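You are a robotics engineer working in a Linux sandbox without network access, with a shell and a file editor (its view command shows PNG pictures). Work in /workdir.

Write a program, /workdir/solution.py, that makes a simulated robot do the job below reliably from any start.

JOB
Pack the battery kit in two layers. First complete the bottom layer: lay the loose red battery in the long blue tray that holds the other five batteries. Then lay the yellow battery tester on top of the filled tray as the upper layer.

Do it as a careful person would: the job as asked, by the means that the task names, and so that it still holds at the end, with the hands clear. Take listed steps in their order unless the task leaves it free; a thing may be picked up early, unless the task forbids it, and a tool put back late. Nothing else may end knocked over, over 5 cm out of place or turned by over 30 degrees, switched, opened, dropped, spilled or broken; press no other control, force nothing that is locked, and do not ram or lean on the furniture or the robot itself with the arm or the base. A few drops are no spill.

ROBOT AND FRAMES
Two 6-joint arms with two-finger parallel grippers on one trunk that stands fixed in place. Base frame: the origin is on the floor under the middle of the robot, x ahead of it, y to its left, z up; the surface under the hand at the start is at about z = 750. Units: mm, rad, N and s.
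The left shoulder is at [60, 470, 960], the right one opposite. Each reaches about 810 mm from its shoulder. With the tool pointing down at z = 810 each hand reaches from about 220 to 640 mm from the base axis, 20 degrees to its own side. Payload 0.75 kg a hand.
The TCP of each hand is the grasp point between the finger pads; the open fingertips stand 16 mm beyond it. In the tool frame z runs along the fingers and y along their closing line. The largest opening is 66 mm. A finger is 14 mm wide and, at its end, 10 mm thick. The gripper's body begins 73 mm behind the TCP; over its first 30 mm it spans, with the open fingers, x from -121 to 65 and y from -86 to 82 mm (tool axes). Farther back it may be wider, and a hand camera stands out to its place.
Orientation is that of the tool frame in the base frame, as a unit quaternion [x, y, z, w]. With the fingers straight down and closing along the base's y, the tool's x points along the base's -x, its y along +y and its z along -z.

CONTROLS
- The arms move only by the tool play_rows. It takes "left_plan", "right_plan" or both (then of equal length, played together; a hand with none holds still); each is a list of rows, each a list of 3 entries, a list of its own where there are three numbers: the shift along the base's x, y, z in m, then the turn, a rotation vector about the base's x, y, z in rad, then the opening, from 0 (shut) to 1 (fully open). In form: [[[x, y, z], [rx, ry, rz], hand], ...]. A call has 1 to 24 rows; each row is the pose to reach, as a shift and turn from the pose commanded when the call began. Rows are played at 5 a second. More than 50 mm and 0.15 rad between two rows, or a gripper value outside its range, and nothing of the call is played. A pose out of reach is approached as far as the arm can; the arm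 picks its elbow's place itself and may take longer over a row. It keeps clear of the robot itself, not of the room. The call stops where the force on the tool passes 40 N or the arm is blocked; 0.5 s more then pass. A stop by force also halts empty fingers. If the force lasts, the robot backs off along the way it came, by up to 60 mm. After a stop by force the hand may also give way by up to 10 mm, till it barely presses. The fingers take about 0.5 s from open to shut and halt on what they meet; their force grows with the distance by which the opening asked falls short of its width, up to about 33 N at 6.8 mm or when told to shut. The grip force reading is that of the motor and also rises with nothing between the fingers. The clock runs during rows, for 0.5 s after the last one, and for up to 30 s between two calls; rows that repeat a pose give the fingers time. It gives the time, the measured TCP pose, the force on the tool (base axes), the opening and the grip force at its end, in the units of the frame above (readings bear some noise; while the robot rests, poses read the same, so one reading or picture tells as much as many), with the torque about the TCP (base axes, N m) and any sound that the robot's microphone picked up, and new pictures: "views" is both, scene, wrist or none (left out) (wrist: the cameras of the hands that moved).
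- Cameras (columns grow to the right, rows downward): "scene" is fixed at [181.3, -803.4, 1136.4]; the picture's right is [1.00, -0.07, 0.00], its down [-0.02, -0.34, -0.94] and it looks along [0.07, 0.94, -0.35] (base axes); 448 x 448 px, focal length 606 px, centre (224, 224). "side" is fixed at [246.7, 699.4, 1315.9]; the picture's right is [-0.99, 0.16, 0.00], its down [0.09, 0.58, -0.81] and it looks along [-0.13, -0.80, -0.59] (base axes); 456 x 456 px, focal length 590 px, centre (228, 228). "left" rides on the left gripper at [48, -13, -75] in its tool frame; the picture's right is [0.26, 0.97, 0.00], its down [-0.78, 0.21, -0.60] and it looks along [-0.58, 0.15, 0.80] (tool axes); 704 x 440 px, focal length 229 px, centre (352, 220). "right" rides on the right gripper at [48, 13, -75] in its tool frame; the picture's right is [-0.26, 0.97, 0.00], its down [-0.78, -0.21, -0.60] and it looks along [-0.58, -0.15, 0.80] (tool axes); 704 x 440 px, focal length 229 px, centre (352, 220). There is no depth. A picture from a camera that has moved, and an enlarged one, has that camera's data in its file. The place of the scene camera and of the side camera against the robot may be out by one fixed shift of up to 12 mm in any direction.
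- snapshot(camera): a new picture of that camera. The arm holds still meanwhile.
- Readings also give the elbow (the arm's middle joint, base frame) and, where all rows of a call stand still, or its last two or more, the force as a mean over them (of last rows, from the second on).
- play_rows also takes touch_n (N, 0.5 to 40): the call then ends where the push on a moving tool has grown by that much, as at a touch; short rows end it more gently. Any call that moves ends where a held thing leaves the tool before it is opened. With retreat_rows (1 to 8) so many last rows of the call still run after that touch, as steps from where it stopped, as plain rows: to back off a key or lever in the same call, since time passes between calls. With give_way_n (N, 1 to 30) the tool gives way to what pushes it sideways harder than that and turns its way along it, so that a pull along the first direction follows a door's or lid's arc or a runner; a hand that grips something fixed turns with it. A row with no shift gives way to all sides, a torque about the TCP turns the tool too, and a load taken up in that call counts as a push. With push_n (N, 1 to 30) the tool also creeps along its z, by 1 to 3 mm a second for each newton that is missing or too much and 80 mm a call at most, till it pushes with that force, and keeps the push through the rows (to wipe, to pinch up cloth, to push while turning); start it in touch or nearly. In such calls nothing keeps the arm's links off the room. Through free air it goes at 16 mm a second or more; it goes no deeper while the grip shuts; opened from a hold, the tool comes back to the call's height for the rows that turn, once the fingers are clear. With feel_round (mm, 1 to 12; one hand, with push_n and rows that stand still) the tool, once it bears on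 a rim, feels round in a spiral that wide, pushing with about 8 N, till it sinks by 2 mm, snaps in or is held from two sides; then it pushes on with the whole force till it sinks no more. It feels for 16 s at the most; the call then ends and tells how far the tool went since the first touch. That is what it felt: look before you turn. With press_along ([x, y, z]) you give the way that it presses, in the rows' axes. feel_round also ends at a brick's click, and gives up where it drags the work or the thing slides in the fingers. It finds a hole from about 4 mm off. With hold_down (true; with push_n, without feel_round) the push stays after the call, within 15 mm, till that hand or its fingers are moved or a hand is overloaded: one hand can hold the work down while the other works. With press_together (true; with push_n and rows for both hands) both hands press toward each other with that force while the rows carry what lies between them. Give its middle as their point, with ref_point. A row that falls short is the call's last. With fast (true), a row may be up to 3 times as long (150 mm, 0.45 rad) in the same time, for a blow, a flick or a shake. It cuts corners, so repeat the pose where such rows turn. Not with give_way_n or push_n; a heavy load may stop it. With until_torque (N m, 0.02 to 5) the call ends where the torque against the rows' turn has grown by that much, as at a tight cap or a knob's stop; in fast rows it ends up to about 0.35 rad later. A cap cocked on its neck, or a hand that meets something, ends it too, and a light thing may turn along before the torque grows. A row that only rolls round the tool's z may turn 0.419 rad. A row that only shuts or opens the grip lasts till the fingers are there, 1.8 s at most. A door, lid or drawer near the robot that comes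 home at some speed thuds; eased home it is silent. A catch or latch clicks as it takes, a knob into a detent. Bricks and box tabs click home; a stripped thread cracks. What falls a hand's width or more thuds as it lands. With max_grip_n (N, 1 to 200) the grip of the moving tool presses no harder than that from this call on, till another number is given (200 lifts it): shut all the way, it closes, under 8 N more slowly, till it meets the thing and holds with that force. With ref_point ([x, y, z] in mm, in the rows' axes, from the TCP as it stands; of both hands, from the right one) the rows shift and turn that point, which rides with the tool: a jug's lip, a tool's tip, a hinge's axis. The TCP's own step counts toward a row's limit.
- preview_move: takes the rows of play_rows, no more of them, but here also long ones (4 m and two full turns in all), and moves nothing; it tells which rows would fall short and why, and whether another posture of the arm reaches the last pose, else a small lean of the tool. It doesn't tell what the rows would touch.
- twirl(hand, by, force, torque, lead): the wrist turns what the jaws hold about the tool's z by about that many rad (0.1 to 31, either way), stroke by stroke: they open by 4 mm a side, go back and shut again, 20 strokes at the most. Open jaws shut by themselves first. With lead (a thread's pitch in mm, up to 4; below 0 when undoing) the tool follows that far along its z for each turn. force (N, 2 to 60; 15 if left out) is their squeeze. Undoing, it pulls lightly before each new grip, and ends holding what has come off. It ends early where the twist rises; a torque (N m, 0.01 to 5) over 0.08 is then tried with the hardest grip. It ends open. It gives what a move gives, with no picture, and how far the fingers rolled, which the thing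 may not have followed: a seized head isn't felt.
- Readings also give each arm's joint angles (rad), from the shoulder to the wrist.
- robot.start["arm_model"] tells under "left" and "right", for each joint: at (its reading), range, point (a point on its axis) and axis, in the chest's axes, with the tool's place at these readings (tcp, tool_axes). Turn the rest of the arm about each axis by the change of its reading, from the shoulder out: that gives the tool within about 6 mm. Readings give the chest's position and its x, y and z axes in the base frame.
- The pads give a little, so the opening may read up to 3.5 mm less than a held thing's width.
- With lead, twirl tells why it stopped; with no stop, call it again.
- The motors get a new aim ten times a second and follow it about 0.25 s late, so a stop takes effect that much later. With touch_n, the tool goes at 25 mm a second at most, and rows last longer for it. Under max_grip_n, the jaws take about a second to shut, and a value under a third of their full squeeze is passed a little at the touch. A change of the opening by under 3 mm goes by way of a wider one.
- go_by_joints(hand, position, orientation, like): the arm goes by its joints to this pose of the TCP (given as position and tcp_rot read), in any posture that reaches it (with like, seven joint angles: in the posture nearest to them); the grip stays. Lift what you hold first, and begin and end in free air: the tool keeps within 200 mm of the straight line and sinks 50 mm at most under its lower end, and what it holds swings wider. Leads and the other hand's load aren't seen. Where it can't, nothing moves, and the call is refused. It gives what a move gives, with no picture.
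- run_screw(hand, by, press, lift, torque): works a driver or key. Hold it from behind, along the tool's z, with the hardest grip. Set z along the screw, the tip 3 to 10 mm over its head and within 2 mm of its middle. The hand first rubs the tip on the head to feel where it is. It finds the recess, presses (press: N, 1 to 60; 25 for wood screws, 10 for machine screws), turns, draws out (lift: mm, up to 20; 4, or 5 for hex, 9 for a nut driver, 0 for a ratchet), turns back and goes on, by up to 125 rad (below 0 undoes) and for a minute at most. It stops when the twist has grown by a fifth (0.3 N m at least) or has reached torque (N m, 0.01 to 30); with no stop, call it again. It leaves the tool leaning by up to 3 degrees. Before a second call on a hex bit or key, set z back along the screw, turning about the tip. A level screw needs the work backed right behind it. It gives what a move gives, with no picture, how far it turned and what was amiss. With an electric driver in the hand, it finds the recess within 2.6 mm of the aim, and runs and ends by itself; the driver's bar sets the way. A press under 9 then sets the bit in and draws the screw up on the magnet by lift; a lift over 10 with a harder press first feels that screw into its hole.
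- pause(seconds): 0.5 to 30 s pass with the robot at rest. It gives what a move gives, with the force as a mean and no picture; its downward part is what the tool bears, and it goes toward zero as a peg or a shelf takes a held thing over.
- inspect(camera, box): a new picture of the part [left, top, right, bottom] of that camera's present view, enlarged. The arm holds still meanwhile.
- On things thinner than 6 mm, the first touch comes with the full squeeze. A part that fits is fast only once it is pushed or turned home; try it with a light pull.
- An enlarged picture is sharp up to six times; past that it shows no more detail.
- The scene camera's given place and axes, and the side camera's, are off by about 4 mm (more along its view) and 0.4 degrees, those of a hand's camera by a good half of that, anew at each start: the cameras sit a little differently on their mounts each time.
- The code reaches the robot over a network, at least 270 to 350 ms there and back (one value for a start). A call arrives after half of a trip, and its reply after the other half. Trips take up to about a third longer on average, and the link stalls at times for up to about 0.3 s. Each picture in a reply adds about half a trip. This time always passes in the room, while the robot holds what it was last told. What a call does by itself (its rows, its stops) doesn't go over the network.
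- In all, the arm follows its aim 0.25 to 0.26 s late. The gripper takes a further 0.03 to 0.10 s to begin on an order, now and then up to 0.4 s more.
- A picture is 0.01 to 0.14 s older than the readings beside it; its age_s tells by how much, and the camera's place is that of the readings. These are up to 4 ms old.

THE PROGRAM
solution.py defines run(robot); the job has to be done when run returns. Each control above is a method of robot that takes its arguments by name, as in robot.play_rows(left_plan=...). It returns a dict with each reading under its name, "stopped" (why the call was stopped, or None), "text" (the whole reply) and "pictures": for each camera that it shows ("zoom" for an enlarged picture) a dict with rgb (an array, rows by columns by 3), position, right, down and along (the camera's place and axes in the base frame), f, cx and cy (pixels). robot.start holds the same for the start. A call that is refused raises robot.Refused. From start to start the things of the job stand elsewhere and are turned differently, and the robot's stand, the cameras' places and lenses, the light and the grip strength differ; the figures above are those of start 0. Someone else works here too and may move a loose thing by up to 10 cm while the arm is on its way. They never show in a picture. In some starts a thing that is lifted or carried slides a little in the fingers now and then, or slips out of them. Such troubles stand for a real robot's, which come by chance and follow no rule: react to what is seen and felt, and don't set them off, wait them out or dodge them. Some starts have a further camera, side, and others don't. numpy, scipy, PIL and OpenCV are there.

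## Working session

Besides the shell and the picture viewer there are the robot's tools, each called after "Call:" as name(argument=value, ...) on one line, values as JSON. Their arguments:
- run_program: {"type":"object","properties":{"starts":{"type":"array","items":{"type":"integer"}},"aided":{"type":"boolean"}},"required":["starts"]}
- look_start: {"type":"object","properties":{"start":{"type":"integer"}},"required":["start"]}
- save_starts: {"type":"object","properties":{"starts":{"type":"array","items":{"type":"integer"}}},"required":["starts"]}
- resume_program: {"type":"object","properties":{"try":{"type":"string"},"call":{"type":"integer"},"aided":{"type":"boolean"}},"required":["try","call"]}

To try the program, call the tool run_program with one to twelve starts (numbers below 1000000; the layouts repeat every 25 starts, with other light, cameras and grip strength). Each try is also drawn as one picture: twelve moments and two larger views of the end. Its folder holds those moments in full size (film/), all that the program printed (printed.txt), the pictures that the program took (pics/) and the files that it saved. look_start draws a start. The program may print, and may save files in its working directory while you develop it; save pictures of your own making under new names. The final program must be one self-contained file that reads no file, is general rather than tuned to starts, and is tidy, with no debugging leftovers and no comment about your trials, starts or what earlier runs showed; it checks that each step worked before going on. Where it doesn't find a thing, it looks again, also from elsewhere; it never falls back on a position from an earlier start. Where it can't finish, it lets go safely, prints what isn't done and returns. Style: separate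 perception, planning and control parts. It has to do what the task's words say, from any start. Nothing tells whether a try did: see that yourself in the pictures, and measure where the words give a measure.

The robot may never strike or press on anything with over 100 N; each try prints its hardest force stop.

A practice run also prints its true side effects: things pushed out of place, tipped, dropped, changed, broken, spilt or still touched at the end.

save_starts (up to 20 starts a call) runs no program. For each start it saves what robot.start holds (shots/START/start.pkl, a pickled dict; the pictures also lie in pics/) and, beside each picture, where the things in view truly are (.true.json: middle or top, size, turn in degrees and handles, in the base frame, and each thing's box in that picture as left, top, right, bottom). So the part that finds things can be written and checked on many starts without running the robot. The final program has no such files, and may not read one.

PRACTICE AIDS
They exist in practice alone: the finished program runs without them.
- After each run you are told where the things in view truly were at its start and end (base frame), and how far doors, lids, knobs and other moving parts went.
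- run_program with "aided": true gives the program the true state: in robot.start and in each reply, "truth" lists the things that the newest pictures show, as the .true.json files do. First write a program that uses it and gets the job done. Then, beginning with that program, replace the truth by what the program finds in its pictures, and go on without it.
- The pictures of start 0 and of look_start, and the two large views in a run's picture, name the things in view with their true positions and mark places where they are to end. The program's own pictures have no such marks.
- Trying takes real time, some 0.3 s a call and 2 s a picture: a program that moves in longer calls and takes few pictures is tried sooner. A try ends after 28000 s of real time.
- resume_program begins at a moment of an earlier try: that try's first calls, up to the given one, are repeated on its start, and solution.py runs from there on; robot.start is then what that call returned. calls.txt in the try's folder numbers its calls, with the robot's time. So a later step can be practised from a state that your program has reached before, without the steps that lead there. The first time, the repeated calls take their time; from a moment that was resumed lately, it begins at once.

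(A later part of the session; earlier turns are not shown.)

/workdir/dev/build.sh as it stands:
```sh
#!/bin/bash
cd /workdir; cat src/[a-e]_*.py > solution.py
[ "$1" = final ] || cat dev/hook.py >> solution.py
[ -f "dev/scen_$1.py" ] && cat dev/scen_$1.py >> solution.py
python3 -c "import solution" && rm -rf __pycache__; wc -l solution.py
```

```bash
cd /workdir; cat src/d_control.py
```

```text
# ========================================================================================= control

class Setback(Exception):
    """A step has not worked; the attempt is given up and the job looked at anew."""


class Lost(Setback):
    """No camera has found a thing where a hand can get at it."""


class Hand:
    """Moves one arm. Its joints are soft, so each move is the step from the reading to the goal."""
    TOUCH = 12.0        # N
    PLAY = 24.0         # of an upward move, friction takes up about so much before the hand follows

    def __init__(self, robot, side):
        self.robot, self.side, self.arm = robot, side, Arm(side)
        self.load = self.held = None        # the shape that it holds, and its pose in the tool frame
        self.origin = None                  # its pose as it took that up
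        self.read(robot.start)
        self.opening = FULL_OPENING

    def read(self, reply):
        axes = Rotation.from_quat(reply[f"{self.side}_tcp_rot"]).as_matrix()
        self.pose, self.width = Pose(reply[f"{self.side}_position"], axes), reply[f"{self.side}_grip_width"]

    def play(self, origin, poses, **options):
        """Plays the steps from origin to each of the poses; tells whether the call was stopped."""
        rows = [[((pose.t - origin.t) / 1000).tolist(), turn_vector(pose.R @ origin.R.T).tolist(),
                 self.opening / FULL_OPENING] for pose in poses]
        reply = self.robot.play_rows(**{f"{self.side}_plan": rows}, **options)
        self.read(reply)
        if self.load and self.width < self.load.width - 6:
            lost, self.load = self.load, None
            raise Setback(f"the {lost.name} has slipped out of the fingers")
        return bool(reply["stopped"])

    def move(self, goal, stride=25, **options):
        """Goes straight to the goal and lets the arm settle; tells whether it was stopped on the way."""
        poses = [self.pose] + self.arm.path(self.pose, goal, stride)
        poses += poses[-1:] * 3
        return any(self.play(poses[first], poses[first + 1:first + 21], **options)
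                   for first in range(0, len(poses) - 1, 20))

    def move_freely(self, goal, stride=25):
        if self.move(goal, stride):
            raise Setback(f"the {self.side} hand was stopped on its way")

    def set_opening(self, opening):
        self.opening = opening
        self.play(self.pose, [self.pose] * 3)

    def open_wide(self):
        if self.opening < FULL_OPENING:
            self.set_opening(FULL_OPENING)

    def lowest_z(self, tool):
        points = self.held.apply(self.load.body) if self.load else fingertips(self.width)
        return tool.apply(points)[:, 2].min()

    def rise(self):
        """Straight up, till the fingers and the load pass over what stands on the table."""
        clear_z = TABLE_Z + (CARRY if self.load else 80)
        for _ in range(3):
            lack = clear_z - self.lowest_z(self.pose)
            if lack < 5:
                return
            self.move_freely(self.pose.shifted((lack + self.PLAY) * UP), 15)

    def travel(self, goal):
        if not self.pose.is_near(goal, 20, 10 * DEG):
            self.rise()
            self.move_freely(goal, 20 if self.load else 30)

    def miss(self, goal):
        """How far the hand is beside the goal."""
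        return np.linalg.norm((goal.t - self.pose.t)[:2])

    def line_up(self, goal):
        """Comes down to hover over the goal, then works off what friction has left sideways."""
        hover_z = goal.t[2] + max(TABLE_Z + HOVER - self.lowest_z(goal), 14 if self.load else 25)
        for _ in range(8):
            axes = goal.R if self.pose.angle_to(goal) > 1.2 * DEG else self.pose.R
            self.move_freely(Pose((*goal.t[:2], np.clip(self.pose.t[2], hover_z - 6, hover_z)), axes), 10)
            if self.miss(goal) < 1.5 and self.pose.t[2] < hover_z + 4:
                return

    def lower(self, goal):
        """Sinks to the goal or till it touches; tells how far over the goal it has ended."""
        touch, touches = self.TOUCH + 24 * ramp(self.arm.span(goal), 500, Arm.REACH), 0
        for step in range(5):
            left = self.pose.t[2] - goal.t[2]
            if left < 0.7:
                break
            sink = np.clip(goal.t - self.pose.t, (-left / 8, -left / 8, -left), left / 8)
            touched = self.move(self.pose.shifted(sink), 5, touch_n=float(touch))
            short = self.pose.t[2] - goal.t[2]
            touches += touched
            stalled = (step and not touches and 0.6 * left < short < 6) or (step > 1 and short > 0.93 * left)
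            if stalled or touches == 2 or (touched and short < 3):
                self.play(self.pose, [self.pose.shifted(np.clip(short + 1, 1, 3) * UP)])    # takes the weight off
                break
        return self.pose.t[2] - goal.t[2]

    def shut_on(self, hold):
        """Shuts the fingers, and tells whether they have met something as wide as the hold."""
        self.set_opening(0.0)
        if -4 < self.width - hold.width < 2:
            return True
        self.set_opening(hold.opening)
        return False

    def tow(self, hold, shift):
        """Draws what the fingers are shut on over the table, and lets it go."""
        start = self.pose
        self.play(start, [start.shifted(share * self.PLAY * UP) for share in (0.3, 0.6, 0.8)])
        self.move(Pose((*(start.t + shift)[:2], self.pose.t[2]), self.pose.R), 8)
        self.lower(Pose((*self.pose.t[:2], start.t[2]), self.pose.R))
        self.set_opening(hold.opening)
        self.rise()

    def lift(self, shape, held):
        self.load, self.held, self.origin = shape, held, self.pose
        self.rise()

    def release(self):
        shape, self.load = self.load, None
        self.set_opening(HANDLING[shape].release)
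        self.rise()

    def put_back(self):
        self.travel(raised_to(self.origin, self.held.apply(self.load.body), TABLE_Z + CARRY))
        self.line_up(self.origin)
        self.lower(self.origin)
        self.release()


class RoomCamera:
    """A fixed camera. It tells roughly where things are, so that a hand's camera can go there."""

    def __init__(self, robot, name):
        self.robot, self.name = robot, name
        self.cast = np.zeros(2)
        self.cast = self.view_of(robot.start["pictures"][name]).colour_cast()

    def view_of(self, picture):
        return View(picture, axes_of(picture), axes_of(picture).t, self.cast)

    def sightings(self, shape):
        view = self.view_of(self.robot.snapshot(camera=self.name)["pictures"][self.name])
        for pose in search(view, shape, Pose(), *WORK_AREA):
            box = view.box_round(pose.apply(shape.body), 20)
            zoom = self.view_of(self.robot.inspect(camera=self.name, box=box)["pictures"]["zoom"])
            prior = Belief.about(pose, spread((20, 20, 0.5), (0.3 * DEG, 0.3 * DEG, 20 * DEG)),
                                 error_covariance=np.diag(spread(8, 0.4 * DEG)))
            belief = identify(zoom, shape, [prior])
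            if belief:
                yield shape.upright(belief.pose)


class Eye:
    """A hand's camera. It learns how it sits on the hand, and how far off the hand's readings are."""
    ON_TABLE = (0.4, 0.3 * DEG)         # doubt about the height and the tilt of a thing
    LEVEL = (8.0, 0.7 * DEG)
    PROPPED = (8.0, 7 * DEG)

    def __init__(self, hand):
        self.hand = hand
        self.picture = hand.robot.start["pictures"][hand.side]
        self.mount = self.reported_mount = hand.pose.inverse() @ axes_of(self.picture)
        self.cast = np.zeros(2)
        self.view = None                # the picture in which it has last spotted something
        self.error, self.learnt_at = np.zeros(6), hand.pose
        self.doubt = np.diag(spread((0.01, 0.01, 5), (3.5 * DEG, 3.5 * DEG, 1e-4)))

    def masked(self, frame, tool, with_load):
        for points in Fingers(self.hand.width).bulk:
            frame.hide(tool.apply(points))
        if with_load and self.hand.load:
            frame.hide((tool @ self.hand.held).apply(self.hand.load.body))
        return frame

    def frame_at(self, tool):
        return self.masked(Frame(self.picture, tool @ self.mount, tool.t), tool, True)

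    def look(self, points=None, margin=15):
        """A new picture, enlarged round some points (as reported) if they are given."""
        hand, side = self.hand, self.hand.side
        if points is None:
            picture = hand.robot.snapshot(camera=side)["pictures"][side]
        else:
            box = self.frame_at(hand.pose).box_round(points, margin)
            picture = hand.robot.inspect(camera=side, box=box)["pictures"]["zoom"]
        hand.pose = axes_of(picture) @ self.reported_mount.inverse()
        return self.masked(View(picture, hand.pose @ self.mount, hand.pose.t, self.cast), hand.pose, False)

    def calibrate(self):
        """Takes the colour cast from the table, and the camera's true place from the open fingertips."""
        fingers, view = Fingers(self.hand.width), self.look()
        self.cast = self.cast + view.colour_cast()
        for reach in (6, 2):
            view = view.seen_from(self.hand.pose)
            view.unhide()
            seen = fit(view, fingers, Belief.about(Pose(), spread(2, 0.1 * DEG)), reach)
            if seen.support < 0.5:
                return False
            self.mount = seen.pose.inverse() @ self.mount
            if reach > 2:
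                view = self.look(self.hand.pose.apply(fingertips(self.hand.width)), 20)
        return True

    def swing_to(self, point):
        """Turns the learnt error with the arm, about its shoulder, to where the TCP is at a point."""
        (x0, y0, _), (x1, y1, _) = (t - self.hand.arm.shoulder for t in (self.learnt_at.t, point))
        return np.kron(np.eye(2), turn((np.arctan2(y1, x1) - np.arctan2(y0, x0)) * UP))

    def to_reported(self, pivot):
        return true_to_reported(self.swing_to(pivot) @ self.error, pivot)

    def reported(self, pose):
        return self.to_reported(self.hand.pose.t) @ pose

    def prior(self, shape, pose, lie, reach):
        """What is known before a look about a thing that is within about reach of a pose."""
        if lie == self.ON_TABLE:
            pose = level(*pose.t[:2], TABLE_Z + shape.rest, pose.yaw)
        tool, swing = self.hand.pose, self.swing_to(self.hand.pose.t)
        change = np.linalg.norm(tool.t - self.learnt_at.t) / 100 + tool.angle_to(self.learnt_at)
        drift = spread((0, 0, 0.4 + change), np.array([1, 1, 0]) * (0.2 + 0.4 * change) * DEG)
        return Belief.about(pose, spread((reach, reach, lie[0]), (lie[1], lie[1], reach * DEG)),
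                            swing @ self.error, swing @ self.doubt @ swing.T + np.diag(drift))

    def learn(self, shape, belief):
        self.error, self.doubt, self.learnt_at = belief.error, belief.covariance[6:, 6:], self.hand.pose
        return shape.upright(belief.pose)

    def priors(self, shape, pose):
        """The ways in which a thing may lie at about a level pose, the likeliest first."""
        if shape is TRAY or pose.t[2] < TABLE_Z + shape.rest + 3:
            yield self.prior(shape, pose, self.ON_TABLE, 20)
        if shape is not TRAY:
            yield self.prior(shape, pose, self.LEVEL, 20)
        for x, y in shape.leans:
            yield self.prior(shape, pose @ Pose((0, 0, 5), turn((x * DEG, y * DEG, 0))), self.PROPPED, 20)

    def spot(self, shape, centre, half_size, base_z=TABLE_Z):
        """Searches a region for a thing and checks each candidate in an enlarged picture."""
        view = self.look()
        for pose in search(view, shape, self.to_reported(view.pivot), centre, half_size, base_z):
            self.view = self.look(self.reported(pose).apply(shape.body))
            belief = identify(self.view, shape, self.priors(shape, pose))
            if belief:
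                return self.learn(shape, belief)
        return None

    def follow(self, shape, pose):
        """Measures a thing again that should still be at a pose."""
        lie = self.ON_TABLE if abs(pose.t[2] - TABLE_Z - shape.rest) < 2 else self.LEVEL
        lie = (3.0, 2 * DEG) if pose.R[2, 2] < np.cos(2 * DEG) else lie
        view = self.look(self.reported(pose).apply(shape.body))
        belief = fit(view, shape, self.prior(shape, pose, lie, 5))
        if not belief.confirmed(support=0.6):
            raise Setback(f"the {shape.name} is no longer seen where it was")
        return self.learn(shape, belief)

    def measure_load(self, view):
        """Updates where the held thing sits in the fingers, if the picture shows that."""
        hand = self.hand
        for doubt in (1, 4):
            prior = Belief.about(hand.held, spread((3 * doubt, 1, 2 * doubt), np.array([1, 3 * doubt, 1]) * DEG))
            belief = fit(view.seen_from(hand.pose), hand.load, prior, 6 * doubt)
            if belief.confirmed():
                hand.held = squared(hand.load, belief.pose)
                return True
        return False

    def check_load(self):
        return self.measure_load(self.look((self.hand.pose @ self.hand.held).apply(self.hand.load.body)))

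    def follow_tray(self, tray, reach):
        """Measures the load and, past it, as much of the tray as is in view."""
        view = self.look()
        self.measure_load(view)
        belief = fit(self.masked(view, self.hand.pose, True), TRAY, self.prior(TRAY, tray, self.ON_TABLE, reach / 2), reach)
        if belief.visible < 0.1:
            return tray
        if not belief.confirmed(support=0.6, visible=0):
            raise Setback("the tray is no longer seen where it was")
        return self.learn(TRAY, belief)
```

```bash
cd /workdir; cat src/e_job.py; cat dev/sub.py dev/lg.sh dev/fits.py
```

```text
# ========================================================================================= the job

class Packer:
    ATTEMPTS = 15

    def __init__(self, robot):
        self.eyes = [Eye(Hand(robot, side)) for side in ("right", "left")]
        self.room = [RoomCamera(robot, name) for name in ("scene", "side") if name in robot.start["pictures"]]
        self.seen = {}                  # the pose at which each thing was last measured
        self.surveyed = None            # the pose at which the last look into the tray showed the thing
        self.blocked = []               # the holds at which the fingers have not got round the thing
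        self.worker = None              # the camera of the hand that does the work

    def rest(self, eye):
        eye.hand.travel(eye.hand.arm.lookouts()[0])
        eye.hand.open_wide()

    def bring(self, eye, goal):
        """Takes one hand to a goal, with the other out of its way."""
        for other in self.eyes:
            if other is not eye:
                self.rest(other)
        eye.hand.travel(goal)

    def prepare(self):
        for eye in self.eyes:
            for lookout in eye.hand.arm.lookouts():
                self.bring(eye, lookout)
                if eye.calibrate():
                    break

    def sightings(self, shape):
        """Poses at which a thing was last seen, and at which one camera after another sees it."""
        yield self.seen.get(shape)
        for count, lookouts in enumerate(zip(*(eye.hand.arm.lookouts() for eye in self.eyes))):
            for eye, lookout in zip(self.eyes, lookouts):
                self.bring(eye, lookout)
                yield eye.spot(shape, *WORK_AREA)
            if count == 0:
                for camera in self.room:
                    yield from camera.sightings(shape)

    def close_in(self, shape, station):
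        """Follows a thing till it is measured from its station.

        station(pose) tells which hand's camera is to look at it from where, or None if none can."""
        for pose in self.sightings(shape):
            looked = None
            for _ in range(5):
                plan = pose and station(pose)
                if not plan:
                    break
                eye, tool = plan
                if eye is looked and eye.hand.miss(tool) < 30 and eye.hand.pose.angle_to(tool) < 20 * DEG:
                    self.seen[shape] = pose
                    return pose
                self.bring(eye, tool)
                eye.hand.open_wide()
                looked, pose = eye, eye.spot(shape, pose.t[:2], (200, 200), pose.t[2] - shape.rest)
        raise Lost(f"the {shape.name} is not seen anywhere within reach")

    def survey(self, shape):
        """Looks into the tray; tells whether the thing is in its place, and the berths there are for it."""
        eye = self.worker
        tray = self.close_in(TRAY, lambda pose: (eye, eye.hand.arm.over(pose, 135)))
        options = berths(shape, widest_gap(eye.view, eye.reported(tray)))
        layer = TRAY.floor + (0 if shape is BATTERY else BATTERY.width)
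        thing = self.surveyed = eye.spot(shape, tray.t[:2], (130, 130), TABLE_Z + layer)
        if thing:
            self.seen[shape] = thing
        return bool(thing) and is_packed(shape, thing, tray), options

    def by_tray(self, thing):
        """The thing's pose in the tray's frame; from one picture of both, unless it has moved since."""
        unmoved = self.surveyed and thing.is_near(self.surveyed, 25, 15 * DEG)
        return self.seen[TRAY].inverse() @ (self.surveyed if unmoved else thing)

    def choose_grip(self, shape, thing, options):
        """The camera of the hand that best takes the thing, and its grip; or None."""
        extra_cost = partial(hindrance, thing=self.by_tray(thing), blocked=self.blocked)
        choices = [(best_grip(eye.hand.arm, shape, thing, self.seen[TRAY], options, eye.to_reported, extra_cost), eye)
                   for eye in self.eyes]
        choices = [(choice[0], eye, choice[1]) for choice, eye in choices if choice]
        return min(choices, key=lambda choice: choice[0])[1:] if choices else None

    def take(self, shape, options):
        """Finds the thing and shuts the fingers of the better hand on it; gives the grip."""
        def over(eye, grip, thing, distance):
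            tool = grip.tool_for(thing)
            return eye.hand.arm.eased(eye.to_reported(tool.t) @ tool, back=distance)[0]

        def station(thing):
            nonlocal choice, chosen_for
            if not (choice and thing.is_near(chosen_for, 12, 15 * DEG)):
                choice, chosen_for = self.choose_grip(shape, thing, options), thing
            return choice and (choice[0], over(*choice, thing, 100))

        choice = chosen_for = None
        thing = self.close_in(shape, station)
        eye, grip = choice
        self.worker, hand = eye, eye.hand
        hand.opening = grip.hold.opening
        hand.move_freely(over(eye, grip, thing, 55), 15)
        thing = eye.follow(shape, thing)
        for _ in range(3):
            hand.line_up(over(eye, grip, thing, 0))
            thing = self.seen[shape] = eye.follow(shape, thing)
            goal = over(eye, grip, thing, 0)
            if hand.miss(goal) < 3:
                break
        if hand.miss(goal) > 5 or hand.lower(goal) > 4 or not hand.shut_on(grip.hold):
            self.blocked.append(grip.hold)
            raise Setback(f"the fingers did not get round the {shape.name}")
        self.blocked.clear()
        return grip

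    def lay_down(self, options):
        """Carries the worker's load to the best of the berths, with an eye on the tray and the load."""
        eye, hand, shape = self.worker, self.worker.hand, self.worker.hand.load

        def choose():
            choice = best_berth(hand.arm, shape, hand.held, tray, options, eye.to_reported, slack=8)
            if not choice:
                raise Setback(f"the {shape.name} can't be laid down as it is held")
            return choice[1]

        def goal():
            return tool_for_laying(hand.arm, shape, hand.held, tray @ berth, eye.to_reported)[0]

        def carried():
            tool = raised_to(goal(), hand.held.apply(shape.body), TABLE_Z + CARRY + 5)
            return hand.arm.eased(tool)[0]

        tray = self.seen[TRAY]
        berth = choose()
        reported = eye.to_reported(goal().t) @ tray
        self.bring(eye, tray_viewpoint(hand.arm, carried(), hand.pose, reported, eye.frame_at, hand.width))
        tray = eye.follow_tray(tray, 25)
        options = [option for option in options if option[0].angle_to(berth) < 1]
        berth = choose()
        hand.travel(carried())
        tray = eye.follow_tray(tray, 12)
        for _ in range(3):
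            hand.line_up(goal())
            tray = eye.follow_tray(tray, 8)
            if hand.miss(goal()) < 3:
                break
        if hand.miss(goal()) > 6 or hand.lower(goal()) > 6:
            raise Setback(f"the {shape.name} did not get down to its place")
        hand.release()

    def attempt(self, shape, options):
        """Takes the thing to the tray or, if it lies too close to something to be carried, tows it clear."""
        grip = self.take(shape, options)
        eye, hand, thing = self.worker, self.worker.hand, self.seen[shape]
        if grip.carries:
            hand.lift(shape, squared(shape, hand.pose.inverse() @ eye.reported(thing)))
            eye.check_load()
            self.lay_down(options)
        else:
            print(f"The {shape.name} is drawn clear first.")
            tray = self.seen[TRAY]
            hand.tow(grip.hold, way_clear(shape, tray @ self.by_tray(thing), tray))

    def let_go(self):
        """Sets down any load where it was taken from, and lifts the hands clear."""
        for hand in (eye.hand for eye in self.eyes):
            for _ in range(3):
                try:
                    if hand.load:
                        hand.put_back()
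                    hand.rise()
                    break
                except Setback as setback:
                    print(f"While letting go, {setback}.")

    def pack(self, shape, worker):
        """Works till the thing is seen in its place, and tells whether it is.

        The hands' readings are off in different ways, so the one that carries also surveys the tray."""
        self.worker, attempts_left = worker, self.ATTEMPTS
        while attempts_left >= 0:
            try:
                packed, options = self.survey(shape)
                if packed:
                    return True
                if attempts_left:
                    self.attempt(shape, options)
            except Setback as setback:
                print(f"Starting over: {setback}.")
                self.let_go()
                attempts_left -= 4 * isinstance(setback, Lost)
            attempts_left -= 1
        return False


def run(robot):
    packer = Packer(robot)
    right, left = packer.eyes
    to_do = [(BATTERY, right, "the red battery is not in the tray"),
             (TESTER, left, "the tester is not on top of the tray")]
    try:
        packer.prepare()
        while to_do and packer.pack(*to_do[0][:2]):
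            to_do.pop(0)
        for eye in packer.eyes:
            packer.rest(eye)
    except (Setback, robot.Refused) as trouble:
        print(f"Stopped: {trouble}")
        packer.let_go()
    print("Not done: " + "; ".join(text for _, _, text in to_do) + "." if to_do else "The kit is packed.")
B,C,D,J=('/workdir/src/'+f for f in('b_perception.py','c_planning.py','d_control.py','e_job.py'))
def sub(f,a,b):
    s=open(f).read(); assert s.count(a)==1,(f,a,s.count(a)); open(f,'w').write(s.replace(a,b))
def between(f,a,b,new):
    s=open(f).read(); i=s.index(a); j=s.index(b,i); open(f,'w').write(s[:i]+new+s[j:])
#!/bin/bash
# lg.sh run from to : compact log
sed -n "/$2/,/$3/p" /workdir/runs/$1*/log.txt | grep -v 'survey\|choose_grip' | awk '/ mv/{printf "%s %s", $2,$4; sub(/.* t[0-9.]+ [lr]/,""); sub(/rot \[[^]]*\]/,""); print; next} /fit#/{sub(/ w \[.*/,"")} {print}' | sed 's/  */ /g' | cut -c1-130
from load import *
SH=dict(tray=TRAY,tester=TESTER,battery=BATTERY,fingers=Fingers(66))
def getfit(e):
    rgb=cv2.imdecode(e['jpg'],1)[...,::-1]
    v=View(dict(rgb=rgb,f=e['f'],cx=e['c'][0]+.5,cy=e['c'][1]+.5),Pose(*e['pose']),e['pivot'],e['cast'])
    v.open=cv2.imdecode(e['open'],0).astype(np.float32)
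    B=lambda q:Belief(Pose(q[0],q[1]),q[2],q[3])
    return v,SH[e['shape']],B(e['prior']),B(e['post'])
def show(v,sh,b,prior=None,label=''):
    im=draw(v);im=cv2.convertScaleAbs(im,alpha=1.3)
    if prior: draw(v,sh,prior.in_view(v),im,(255,255,0))
    pose=b.in_view(v);P,n,_=outline_samples(v,sh,pose)
    if len(P):
        px=v.project(pose.apply(P));o,c=find_edges(v,sh.colour,px,n,3);tol=2.5*(.4+.04*v.scale_at(pose.t))
        for e,oo,cc in zip(px,o,c): cv2.circle(im,tuple((e*16).astype(int)),20,(0,0,255) if cc<=.25 else (0,255,255) if abs(oo)>tol else (0,255,0),-1,cv2.LINE_AA,4)
    cv2.putText(im,label,(8,24),0,.7,(255,255,255),2);return im
def loadrun(r): return pickle.load(open(glob.glob(f'/workdir/runs/{r}*/fits.pkl')[0],'rb'))
if __name__=='__main__':
    ims=[]
    for a in sys.argv[1:]:
        r,ks=a.split(':');L=loadrun(r)
        for k in ks.split(','):
            v,sh,p,b=getfit(L[int(k)]);ims.append(show(v,sh,b,None,f'{r} #{k}'))
    cv2.imwrite('/workdir/pics/a.png',mont(ims,3 if len(ims)>4 else 2))
```

```bash
cd /workdir/dev; python3 fits.py 010_start13:240,244,250,256; grep -n "fit#24[0-9]\|fit#25[0-9]" ../runs/010_start13/log.txt | cut -c1-200; cat hook.py
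```

```text
386:  fit#240 c241 tester z2.1 sup 0.80 lk 1.0 vis 1.00 str 2.1 t [412.9 185.  747.8] yaw 44.4 tilt [0.4 0.6] dz -0.3 w [ 3.8 -1.4]
387:  fit#241 c241 tester z2.1 sup 0.45 lk 1.0 vis 1.00 str 2.1 t [413.7 185.5 747.2] yaw -135.7 tilt [-0.7 -0.1] dz -0.2 w [ 3.8 -1.3]
389:  fit#242 c243 tester z1.8 sup 0.00 lk 1.0 vis 1.00 str 0.0 t [413.2 183.9 750. ] yaw 44.3 tilt [0. 0.] dz 1.5 w [ 3.4 -1.5]
393:  fit#243 c247 tray z2.2 sup 0.92 lk 1.0 vis 0.97 str 1.2 t [384.9 -86.2 750.1] yaw 87.2 tilt [0. 0.] dz -2.5 w [ 3.1 -2.7]
398:  fit#244 c251 tester z2.2 sup 0.51 lk 1.0 vis 0.67 str 2.4 t [457.9 143.9 749.9] yaw 43.0 tilt [-0. -0.] dz 5.1 w [ 3.3 -2.7]
399:  fit#245 c251 tester z2.2 sup 0.39 lk 1.0 vis 0.77 str 1.3 t [453.1 141.3 750. ] yaw -137.0 tilt [0. 0.] dz 1.3 w [ 3.6 -2.3]
400:  fit#246 c251 tester z2.2 sup 0.51 lk 1.0 vis 0.67 str 1.2 t [456.1 145.  742.5] yaw 43.1 tilt [-0. -0.] dz -1.0 w [ 3.9 -1.8]
401:  fit#247 c251 tester z2.2 sup 0.39 lk 1.0 vis 0.79 str 1.6 t [454.2 142.5 739.4] yaw -137.0 tilt [-0.1  0.1] dz -0.4 w [ 3.3 -1.2]
402:  fit#248 c251 tester z2.2 sup 0.51 lk 1.0 vis 0.67 str 1.7 t [455.7 143.7 745. ] yaw 43.2 tilt [ 0.7 -6. ] dz -0.5 w [ 3.7 -1.6]
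403:  fit#249 c251 tester z2.2 sup 0.39 lk 1.0 vis 0.80 str 1.8 t [455.5 143.5 745.4] yaw -136.3 tilt [-6.2  5.2] dz -0.6 w [ 3.6 -1.5]
404:  fit#250 c251 tester z2.2 sup 0.41 lk 1.0 vis 0.62 str 1.5 t [459.5 140.8 745.6] yaw 43.0 tilt [  2.5 -17.4] dz -0.7 w [ 3.4 -1.8]
405:  fit#251 c251 tester z2.2 sup 0.37 lk 1.0 vis 0.72 str 1.6 t [458.9 139.4 746.5] yaw -135.5 tilt [-5.9 21.6] dz -0.8 w [ 3.5 -1.5]
406:  fit#252 c251 tester z2.2 sup 0.56 lk 1.0 vis 0.62 str 0.8 t [445.2 144.1 753.2] yaw 42.7 tilt [-3.8 22.5] dz -2.2 w [ 3.7 -1.9]
407:  fit#253 c251 tester z2.2 sup 0.34 lk 1.0 vis 0.79 str 1.6 t [450.5 147.2 750.6] yaw -135.9 tilt [ -9.6 -18.5] dz -1.7 w [ 3.4 -1.4]
408:  fit#254 c251 tester z2.2 sup 0.45 lk 1.0 vis 0.64 str 1.7 t [455.6 144.4 747.9] yaw 43.7 tilt [ 5.8 -6.4] dz -1.1 w [ 4.  -1.8]
409:  fit#255 c251 tester z2.2 sup 0.20 lk 1.0 vis 0.81 str 1.6 t [454.  144.1 747.9] yaw -137.1 tilt [-5.7  4.9] dz -1.1 w [ 4.  -1.8]
410:  fit#256 c251 tester z2.2 sup 0.52 lk 1.0 vis 0.68 str 2.4 t [455.2 143.  744.5] yaw 43.1 tilt [-0.2 -5.5] dz -0.4 w [ 3.4 -1.3]
411:  fit#257 c251 tester z2.2 sup 0.35 lk 1.0 vis 0.83 str 3.0 t [458.  146.2 746.3] yaw -136.5 tilt [-4.7  6.9] dz -0.8 w [ 3.3 -1. ]
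413:  fit#258 c255 tester z4.3 sup 0.04 lk 1.0 vis 0.79 str 1.4 t [406.7  67.  750. ] yaw 69.1 tilt [0. 0.] dz -1.1 w [ 2.7 -0.8]
414:  fit#259 c255 tester z4.3 sup 0.03 lk 1.0 vis 0.77 str 1.7 t [397.3  81.6 750. ] yaw -122.9 tilt [-0.  0.] dz -2.8 w [ 4. -0.]


# ---- practice hook: logs only
import pickle as _pk, traceback as _tb
np.set_printoptions(precision=1,suppress=True,linewidth=200)
_F=[]
_print=print
def print(*a):
    t=' '.join(str(x) for x in a);_F.append(t)
    if not t.startswith((' mv','  fit','== s','== c','== l','== g','== r')): _print(t)
_S=dict(n=0,t=0,truth={},log=[])
def _truth(r):
    for t in r.get('truth') or []:
        if 'size' in t and 'centre' in t:
            c=t['centre'];a=np.radians(t['yaw'])
            if t['name']=='battery tray': _S['truth']['tray']=np.r_[c,t['yaw']]
            if t['name']=='battery tester': _S['truth']['tester']=np.r_[c,t['yaw']]
class _R:
    def __init__(s,r): s._r=r;s.start=r.start;s.Refused=r.Refused
    def __getattr__(s,k):
        def f(**a):
            r=getattr(s._r,k)(**a);_S['n']+=1;_S['t']=r.get('time_s',_S['t']);_S['last']=r;_truth(r)
            if r.get('stopped') or 'out of reach' in r['text'] or 'fall' in r['text'] or 'thud' in r['text']: print('   !!',_S['n'],(r.get('stopped') or '')[:75],[l[:200] for l in r['text'].split('\n') if 'sound' in l or 'thud' in l or 'reach' in l] or '')
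            return r
        return f
_fit=fit
def fit(view,shape,prior,reach_mm=10):
    b=_fit(view,shape,prior,reach_mm);k=len(_S['log']);lk=shape.likeness(view,b.in_view(view))
    print(f"  fit#{k} c{_S['n']} {shape.name} z{view.focal/229:.1f} sup {b.support:.2f} lk {lk:.1f} vis {b.visible:.2f} str {b.strain:.1f} t {b.pose.t} yaw {b.pose.yaw/DEG:.1f} tilt {np.degrees(np.arcsin(b.pose.R[2,:2]))} dz {b.error[2]:.1f} w {b.error[3:5]/DEG}")
    if _S.get('rgb') is not view.rgb: _S['rgb']=view.rgb;ok,_S['buf']=cv2.imencode('.jpg',view.rgb[...,::-1].astype(np.uint8),[1,97,cv2.IMWRITE_JPEG_SAMPLING_FACTOR,cv2.IMWRITE_JPEG_SAMPLING_FACTOR_444])
    pk=lambda q:(q.pose.t,q.pose.R,q.error,q.covariance)
    _S['log'].append(dict(jpg=_S['buf'],open=cv2.imencode('.png',view.open.astype(np.uint8))[1],pose=(view.pose.t,view.pose.R),pivot=view.pivot,f=view.focal,c=view.centre,shape=shape.name,prior=pk(prior),post=pk(b),reach=reach_mm,cast=_S.get('cast'),support=b.support))
    return b
_look=Eye.look
def _lk(s,*a,**k): _S['cast']=s.cast;return _look(s,*a,**k)
Eye.look=_lk
_vo=RoomCamera.view_of
def _v(s,p): _S['cast']=s.cast;return _vo(s,p)
RoomCamera.view_of=_v
_move=Hand.move
def _mv(s,goal,stride=25,**o):
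    r=_move(s,goal,stride,**o)
    print(f" mv c{_S['n']} t{_S['t']} {s.side[0]} {goal.t} err {s.pose.t-goal.t} rot {turn_vector(s.pose.R@goal.R.T)/DEG} F {_S['last'][s.side+'_ft_force']} w {s.width} {'T' if o else ''}{' STOP' if r else ''}");return r
Hand.move=_mv
def _wrap(cls,name):
    f=getattr(cls,name)
    def g(s,*a,**k):
        r=f(s,*a,**k);print('==',name,*[x.name for x in a if isinstance(x,Shape)],'->',(r[0].hand.side,r[1].hold.point,r[1].flip//3,round(r[1].pitch/DEG),round(r[1].roll/DEG)) if name=='choose_grip' and r else round(r,1) if isinstance(r,float) else '',getattr(s,'width',''));return r
    setattr(cls,name,g)
for _c,_n in((Packer,'choose_grip'),(Packer,'survey'),(Hand,'lower'),(Hand,'shut_on'),(Hand,'tow'),(Hand,'release')): _wrap(_c,_n)
_ip=is_packed
def is_packed(shape,thing,tray):
    r=_ip(shape,thing,tray);p=tray.inverse()@thing;print('== packed',shape.name,r,p.apply(shape.middle*(1,1,0)),round(p.yaw/DEG),np.degrees(np.arcsin(p.R[2,:2])));return r
_wg=widest_gap
def widest_gap(v,t):
    g=_wg(v,t);print('== gap',g.t,round(g.yaw/DEG));return g
_run=run
def run(robot):
    try: _run(_R(robot))
    except Exception: print(_tb.format_exc())
    open('log.txt','w').write('\n'.join(_F)+'\n')
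    _pk.dump(_S['log'],open('fits.pkl','wb'))
```

View /workdir/pics/a.png

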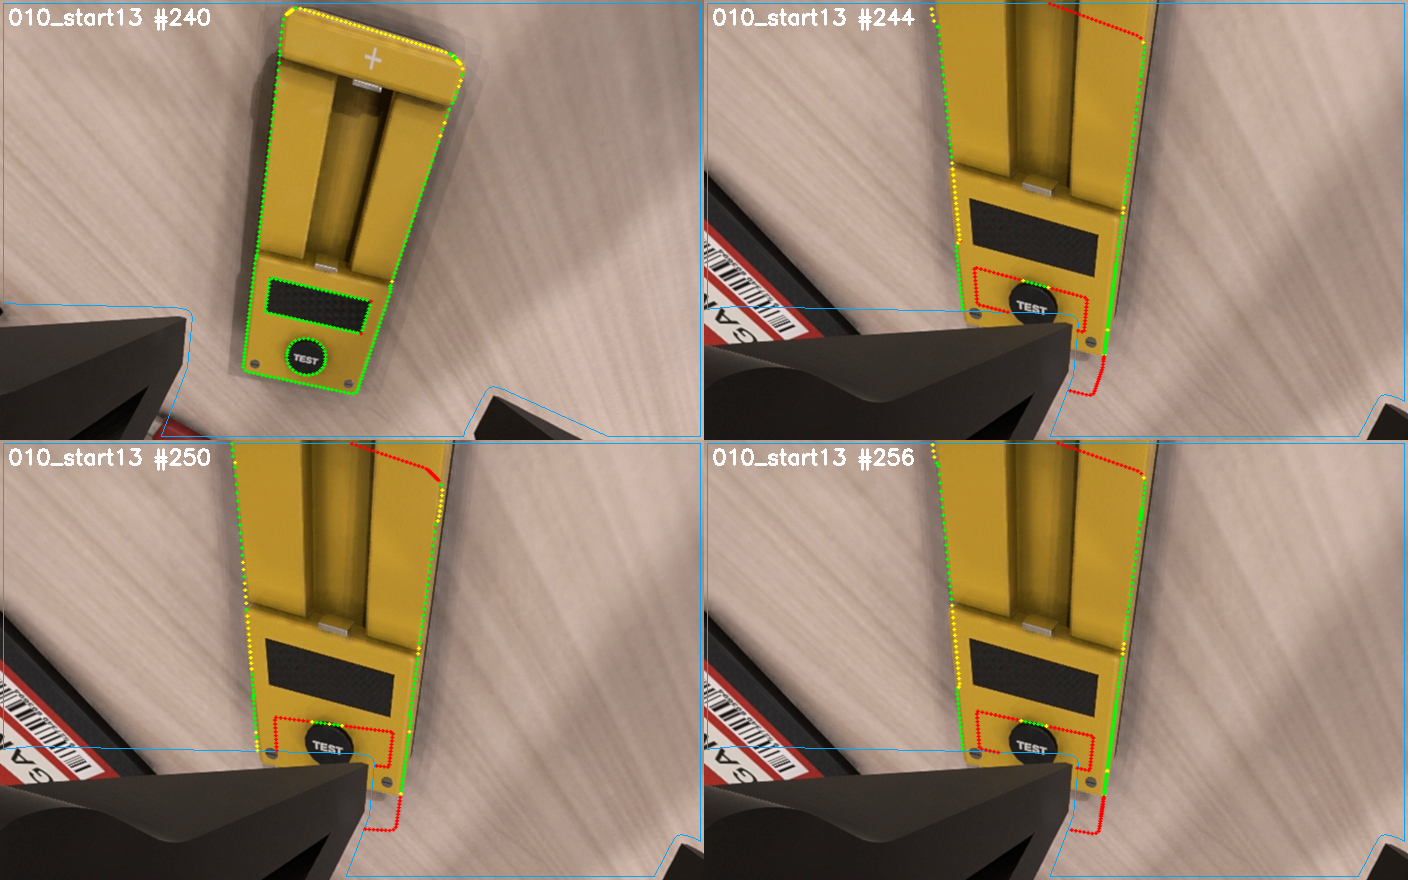

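```bash
cd /workdir; dev/build.sh beside
```

```text
1390 solution.py
```

Call:
run_program(starts=[9,11])

```text
start 9: the program ran to its end; ended at 460 s after 234 calls; force stops 0; side effects: none; picture: runs/012_start9/film.png
truly, at the start (base frame, mm): rechargeable battery middle [263.0, -306.0, 757.0], turned 144.0 degrees; battery tray top [377.0, -104.0, 753.0], turned 90.0 degrees; battery tester middle [359.0, 236.0, 763.0], turned 146.0 degrees; battery tray middle [377.0, -104.0, 760.0], turned 90.0 degrees; rechargeable battery middle [371.0, -183.0, 761.0], turned 92.0 degrees; rechargeable battery middle [381.0, -165.0, 761.0], turned 94.0 degrees; red game controller right stick middle [571.0, -281.0, 801.0], turned to 0.0 degrees (shut -22.0, open 22.0); red game controller direction pad middle [569.0, -229.0, 794.0], slid to -0.0 (shut 0.0, open 2.0); rechargeable battery middle [374.0, -131.0, 761.0], turned 73.0 degrees; rechargeable battery middle [378.0, -31.0, 761.0], turned 114.0 degrees; red game controller middle [557.0, -255.0, 771.0], turned -90.0 degrees; red game controller button 2 middle [591.0, -318.0, 789.0], slid to -0.0 (shut 0.0, open 2.0); sponge middle [518.0, -425.0, 766.0]; red game controller left stick middle [593.0, -203.0, 796.0], turned to 0.0 degrees (shut -22.0, open 22.0); rechargeable battery middle [384.0, -92.0, 761.0], turned 96.0 degrees; clone button middle [610.0, -150.0, 811.0], slid to -0.0 (shut 0.0, open 2.0)
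truly, at the end (base frame, mm): rechargeable battery middle [383.0, -68.0, 761.0], turned 98.0 degrees; battery tray top [381.0, -104.0, 753.0], turned 88.0 degrees; battery tester middle [384.0, -102.0, 780.0], turned 178.0 degrees; battery tray middle [381.0, -104.0, 760.0], turned 88.0 degrees; rechargeable battery middle [373.0, -183.0, 761.0], turned 90.0 degrees; sponge middle [518.0, -425.0, 766.0]; rechargeable battery middle [383.0, -165.0, 761.0], turned 92.0 degrees; rechargeable battery middle [377.0, -131.0, 761.0], turned 71.0 degrees; red game controller right stick middle [571.0, -281.0, 801.0], turned to 0.0 degrees (shut -22.0, open 22.0); red game controller direction pad middle [569.0, -229.0, 794.0], slid to -0.0 (shut 0.0, open 2.0); usb stick middle [498.0, 180.0, 754.0], turned -74.0 degrees; rechargeable battery middle [389.0, -100.0, 761.0], turned 95.0 degrees; red game controller middle [557.0, -255.0, 771.0], turned -90.0 degrees; mug middle [560.0, -555.0, 797.0], turned -150.0 degrees; battery tester button middle [386.0, -60.0, 795.0], slid to -0.0 (shut 0.0, open 2.0); print button middle [632.0, -446.0, 803.0], slid to -0.0 (shut 0.0, open 2.0)
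truly, parts that move: red game controller right stick turns from -22 (shut) to 22 (open) degrees: 0 at the start, 0 to 0 on the way, 0 at the end; red game controller direction pad slides from 0 (shut) to 2 (open) mm: -0 at the start, -0 to -0 on the way, -0 at the end; red game controller button 2 slides from 0 (shut) to 2 (open) mm: -0 at the start, -0 to -0 on the way, -0 at the end; red game controller left stick turns from -22 (shut) to 22 (open) degrees: 0 at the start, 0 to 0 on the way, 0 at the end; clone button slides from 0 (shut) to 2 (open) mm: -0 at the start, -0 to -0 on the way, -0 at the end; battery tester button slides from 0 (shut) to 2 (open) mm: -0 at the start, -0 to -0 on the way, -0 at the end; print button slides from 0 (shut) to 2 (open) mm: -0 at the start, -0 to -0 on the way, -0 at the end; duplicator power switch turns from -9 (shut) to 9 (open) degrees: -9 at the start, -9 to -9 on the way, -9 at the end
== packed battery False [21.4 50.1  6.5] 180 [ 0.5 -0. ]
The battery is drawn clear first.
== tow ->  62.5
== packed battery True [36.3 -1.7 12.1] 100 [ 0.7 -0.1]
Starting over: the tester is no longer seen where it was.
== packed tester False [27.  70.5 -0.3] 1 [-0.3 -0.2]
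The tester is drawn clear first.
== tow ->  62.0
== packed tester True [ 2.  -2.5 17.9] 0 [ 0.1 -0.2]
The kit is packed.

start 11: the program ran to its end; ended at 640 s after 326 calls; force stops 0; side effects: none; picture: runs/012_start11/film.png
truly, at the start (base frame, mm): rechargeable battery middle [410.0, -255.0, 757.0], turned -120.0 degrees; battery tray top [353.0, -30.0, 753.0], turned -81.0 degrees; battery tester middle [311.0, 209.0, 763.0], turned 1.0 degrees; battery tray middle [353.0, -30.0, 760.0], turned -81.0 degrees; rechargeable battery middle [363.0, -102.0, 761.0], turned -57.0 degrees; rechargeable battery middle [348.0, -43.0, 761.0], turned -75.0 degrees; battery tester button middle [312.0, 167.0, 778.0], slid to -0.0 (shut 0.0, open 2.0); rechargeable battery middle [346.0, 49.0, 761.0], turned -79.0 degrees; rechargeable battery middle [339.0, 30.0, 761.0], turned -77.0 degrees; rechargeable battery middle [352.0, -3.0, 761.0], turned -98.0 degrees; red game controller right stick middle [621.0, -231.0, 801.0], turned to 0.0 degrees (shut -22.0, open 22.0); red game controller direction pad middle [619.0, -179.0, 794.0], slid to -0.0 (shut 0.0, open 2.0); red game controller middle [607.0, -205.0, 771.0], turned -90.0 degrees; sponge middle [568.0, -375.0, 766.0]; red game controller left stick middle [643.0, -153.0, 796.0], turned to 0.0 degrees (shut -22.0, open 22.0); marker pen middle [575.0, -40.0, 759.0], turned -102.0 degrees
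truly, at the end (base frame, mm): rechargeable battery middle [365.0, -71.0, 761.0], turned -74.0 degrees; battery tray top [357.0, -28.0, 753.0], turned -78.0 degrees; battery tester middle [358.0, -25.0, 781.0], turned 12.0 degrees; battery tray middle [357.0, -28.0, 760.0], turned -78.0 degrees; sponge middle [568.0, -375.0, 766.0]; rechargeable battery middle [369.0, -106.0, 761.0], turned -62.0 degrees; battery tester button middle [366.0, -66.0, 796.0], slid to -0.0 (shut 0.0, open 2.0); usb stick middle [548.0, 230.0, 754.0], turned -74.0 degrees; rechargeable battery middle [347.0, 50.0, 761.0], turned -77.0 degrees; mug middle [610.0, -505.0, 797.0], turned -150.0 degrees; red game controller right stick middle [621.0, -231.0, 801.0], turned to 0.0 degrees (shut -22.0, open 22.0); rechargeable battery middle [351.0, -41.0, 761.0], turned -72.0 degrees; rechargeable battery middle [341.0, 31.0, 761.0], turned -75.0 degrees; red game controller middle [607.0, -205.0, 771.0], turned -90.0 degrees; lid middle [670.0, -605.0, 960.0], turned -90.0 degrees; print button middle [682.0, -396.0, 803.0], slid to -0.0 (shut 0.0, open 2.0)
truly, parts that move: battery tester button slides from 0 (shut) to 2 (open) mm: -0 at the start, -0 to -0 on the way, -0 at the end; red game controller right stick turns from -22 (shut) to 22 (open) degrees: 0 at the start, 0 to 0 on the way, 0 at the end; red game controller direction pad slides from 0 (shut) to 2 (open) mm: -0 at the start, -0 to -0 on the way, -0 at the end; red game controller left stick turns from -22 (shut) to 22 (open) degrees: 0 at the start, 0 to 0 on the way, 0 at the end; print button slides from 0 (shut) to 2 (open) mm: -0 at the start, -0 to -0 on the way, -0 at the end; clone button slides from 0 (shut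) to 2 (open) mm: -0 at the start, -0 to -0 on the way, -0 at the end; duplicator power switch turns from -9 (shut) to 9 (open) degrees: -9 at the start, -9 to -9 on the way, -9 at the end; red game controller button 3 slides from 0 (shut) to 2 (open) mm: -0 at the start, -0 to -0 on the way, -0 at the end
== packed battery False [35.7 49.8  5. ] 0 [0. 0.]
The battery is drawn clear first.
== tow ->  62.3
== packed battery False [-93.2  69.9   5.8] 0 [-0.1  0. ]
The battery is drawn clear first.
== tow ->  62.2
== packed battery True [-43.   -0.9   9.2] -85 [-0.6 -0. ]
== packed tester False [22.5 75.8  0.6] -171 [-0.1  0. ]
The tester is drawn clear first.
   !! 193 stopped in row 16 (left hand): the held thing left the tool; the commanded  
== tow ->  62.0
The tester is drawn clear first.
== tow ->  62.0
   !! 258 stopped in row 10 (right hand): the held thing left the tool; the commanded 
Starting over: the tester has slipped out of the fingers.
   !! 281 stopped in row 9 (right hand): the held thing left the tool; the commanded  
Starting over: the tester has slipped out of the fingers.
== packed tester True [ 3.3 -1.5 17.9] -180 [0.3 0.1]
The kit is packed.
```

View /workdir/runs/012_start11/film.png

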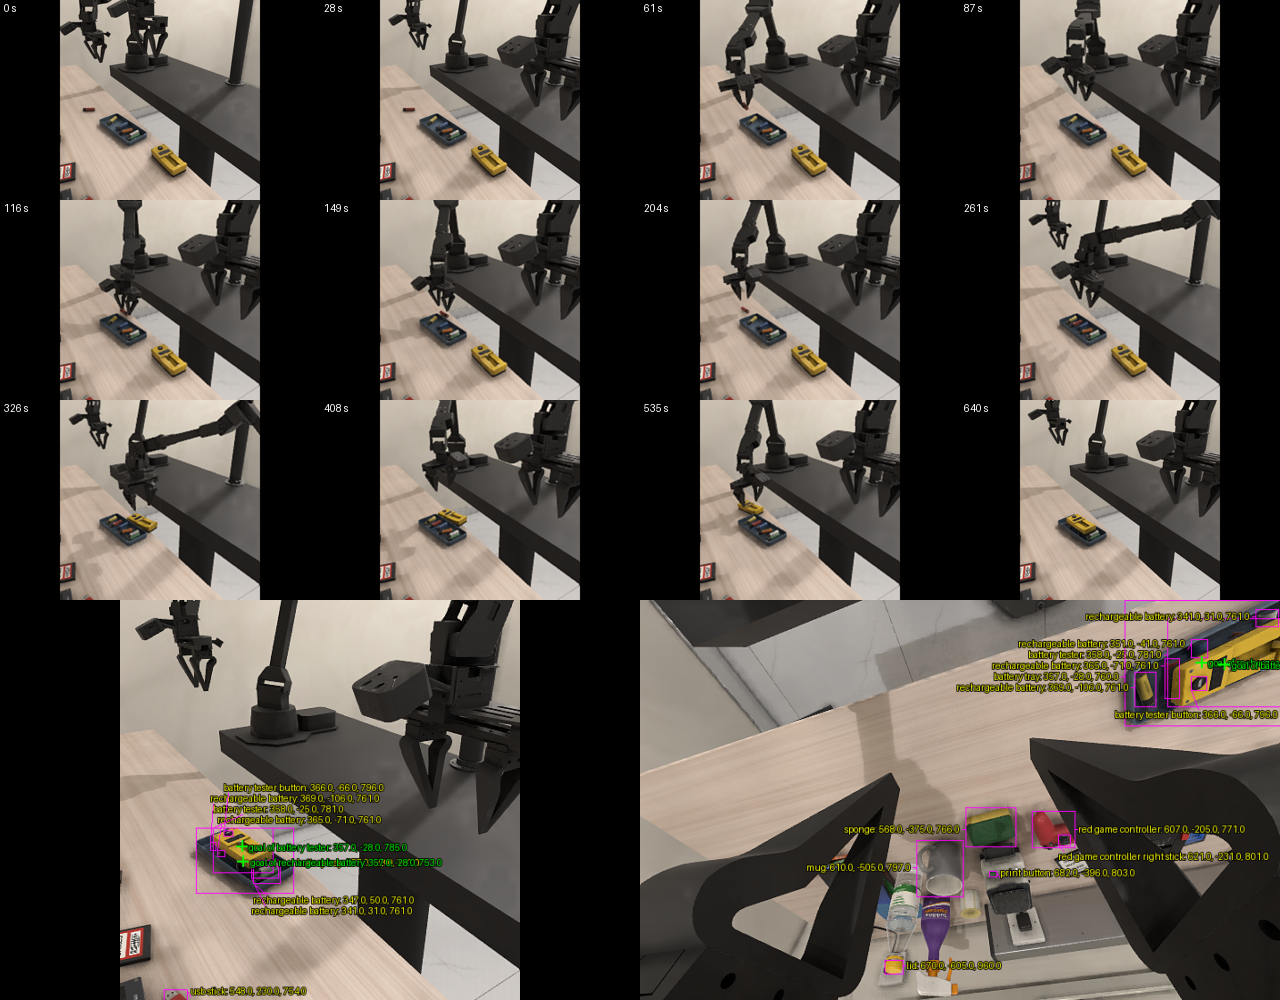

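```bash
cd /workdir; grep -n "choose_grip\|== \|!!\|Starting\|drawn" runs/012_start11/log.txt | cut -c1-140 | uniq -f1 | head -80
```

```text
10:== gap [-40.    0.   10.7] 100
11:== survey battery ->  
39:== choose_grip battery -> ('right', (6, 0, 0), 0, 0, 0) 
51:== lower -> 0.3 32.3
52:== shut_on ->  12.9
66:== lower -> -1.2 12.8
68:== release ->  21.5
71:== gap [-40.    0.   10.7] 90
74:== packed battery False [35.7 49.8  5. ] 0 [0. 0.]
75:== survey battery ->  
76:== choose_grip battery -> ('right', (6, 6, 0), 1.0, 8, 0) 
87:== lower -> -0.1 61.8
88:== shut_on ->  49.4
89:The battery is drawn clear first.
94:== lower -> 0.4 49.4
96:== tow ->  62.3
99:== gap [-40.    0.   10.7] 95
106:== packed battery False [-93.2  69.9   5.8] 0 [-0.1  0. ]
107:== survey battery ->  
108:== choose_grip battery -> ('right', (6, -6, 0), 1.0, 0, 0) 
117:== lower -> -0.4 62.2
118:== shut_on ->  49.3
119:The battery is drawn clear first.
125:== lower -> 1.3 49.3
127:== tow ->  62.2
130:== gap [-40.    0.   10.7] 95
131:== survey battery ->  
132:== choose_grip battery -> ('right', (6, -6, 0), 1.0, 0, 0) 
137:== choose_grip battery -> ('right', (6, 0, 0), 0, 0, 0) 
149:== lower -> -0.2 32.3
150:== shut_on ->  13.0
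164:== lower -> -0.9 12.6
166:== release ->  21.4
169:== gap [ 8.   0.  10.7] 85
172:== packed battery True [-43.   -0.9   9.2] -85 [-0.6 -0. ]
173:== survey battery ->  
177:== gap [ 8.   0.  10.7] 90
178:== survey tester ->  
182:== choose_grip tester -> ('left', (0, 0, 14), 0, 0, 0) 
191:== lower -> -0.6 65.9
192:== shut_on ->  49.7
214:== lower -> 0.5 49.7
216:== release ->  61.7
219:== gap [ 8.   0.  10.7] 85
222:== packed tester False [22.5 75.8  0.6] -171 [-0.1  0. ]
223:== survey tester ->  
224:== choose_grip tester -> ('left', (26, 0, 24), 0, 5, 0) 
236:== lower -> -1.0 61.6
237:== shut_on ->  49.1
238:The tester is drawn clear first.
239:   !! 193 stopped in row 16 (left hand): the held thing left the tool; the commanded  
244:== lower -> 3.7 0.0
247:== tow ->  62.0
250:== gap [ 8.   0.  10.7] 85
251:== survey tester ->  
252:== choose_grip tester -> ('left', (26, 0, 24), 0, 5, 0) 
256:== choose_grip tester -> ('right', (26, 0, 24), 1.0, 0, 0) 
269:== lower -> -0.6 62.4
270:== shut_on ->  49.5
271:The tester is drawn clear first.
275:== lower -> 4.3 49.5
277:== tow ->  62.0
280:== gap [ 8.   0.  10.7] 85
293:== survey tester ->  
294:== choose_grip tester -> ('right', (26, 0, 24), 1.0, 0, 0) 
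327:== choose_grip tester -> ('right', (0, 0, 14), 1.0, 0, 0) 
336:== lower -> -0.3 66.3
337:== shut_on ->  49.8
338:   !! 258 stopped in row 10 (right hand): the held thing left the tool; the commanded 
339:Starting over: the tester has slipped out of the fingers.
343:== gap [ 8.   0.  10.7] 85
344:== survey tester ->  
345:== choose_grip tester -> ('right', (0, 0, 14), 1.0, 0, 0) 
357:== lower -> 0.3 66.2
358:== shut_on ->  49.3
361:   !! 281 stopped in row 9 (right hand): the held thing left the tool; the commanded  
362:Starting over: the tester has slipped out of the fingers.
365:== gap [ 6.   0.  10.7] 90
378:== survey tester ->  
379:== choose_grip tester -> ('right', (0, 0, 14), 1.0, 0, 0) 
```

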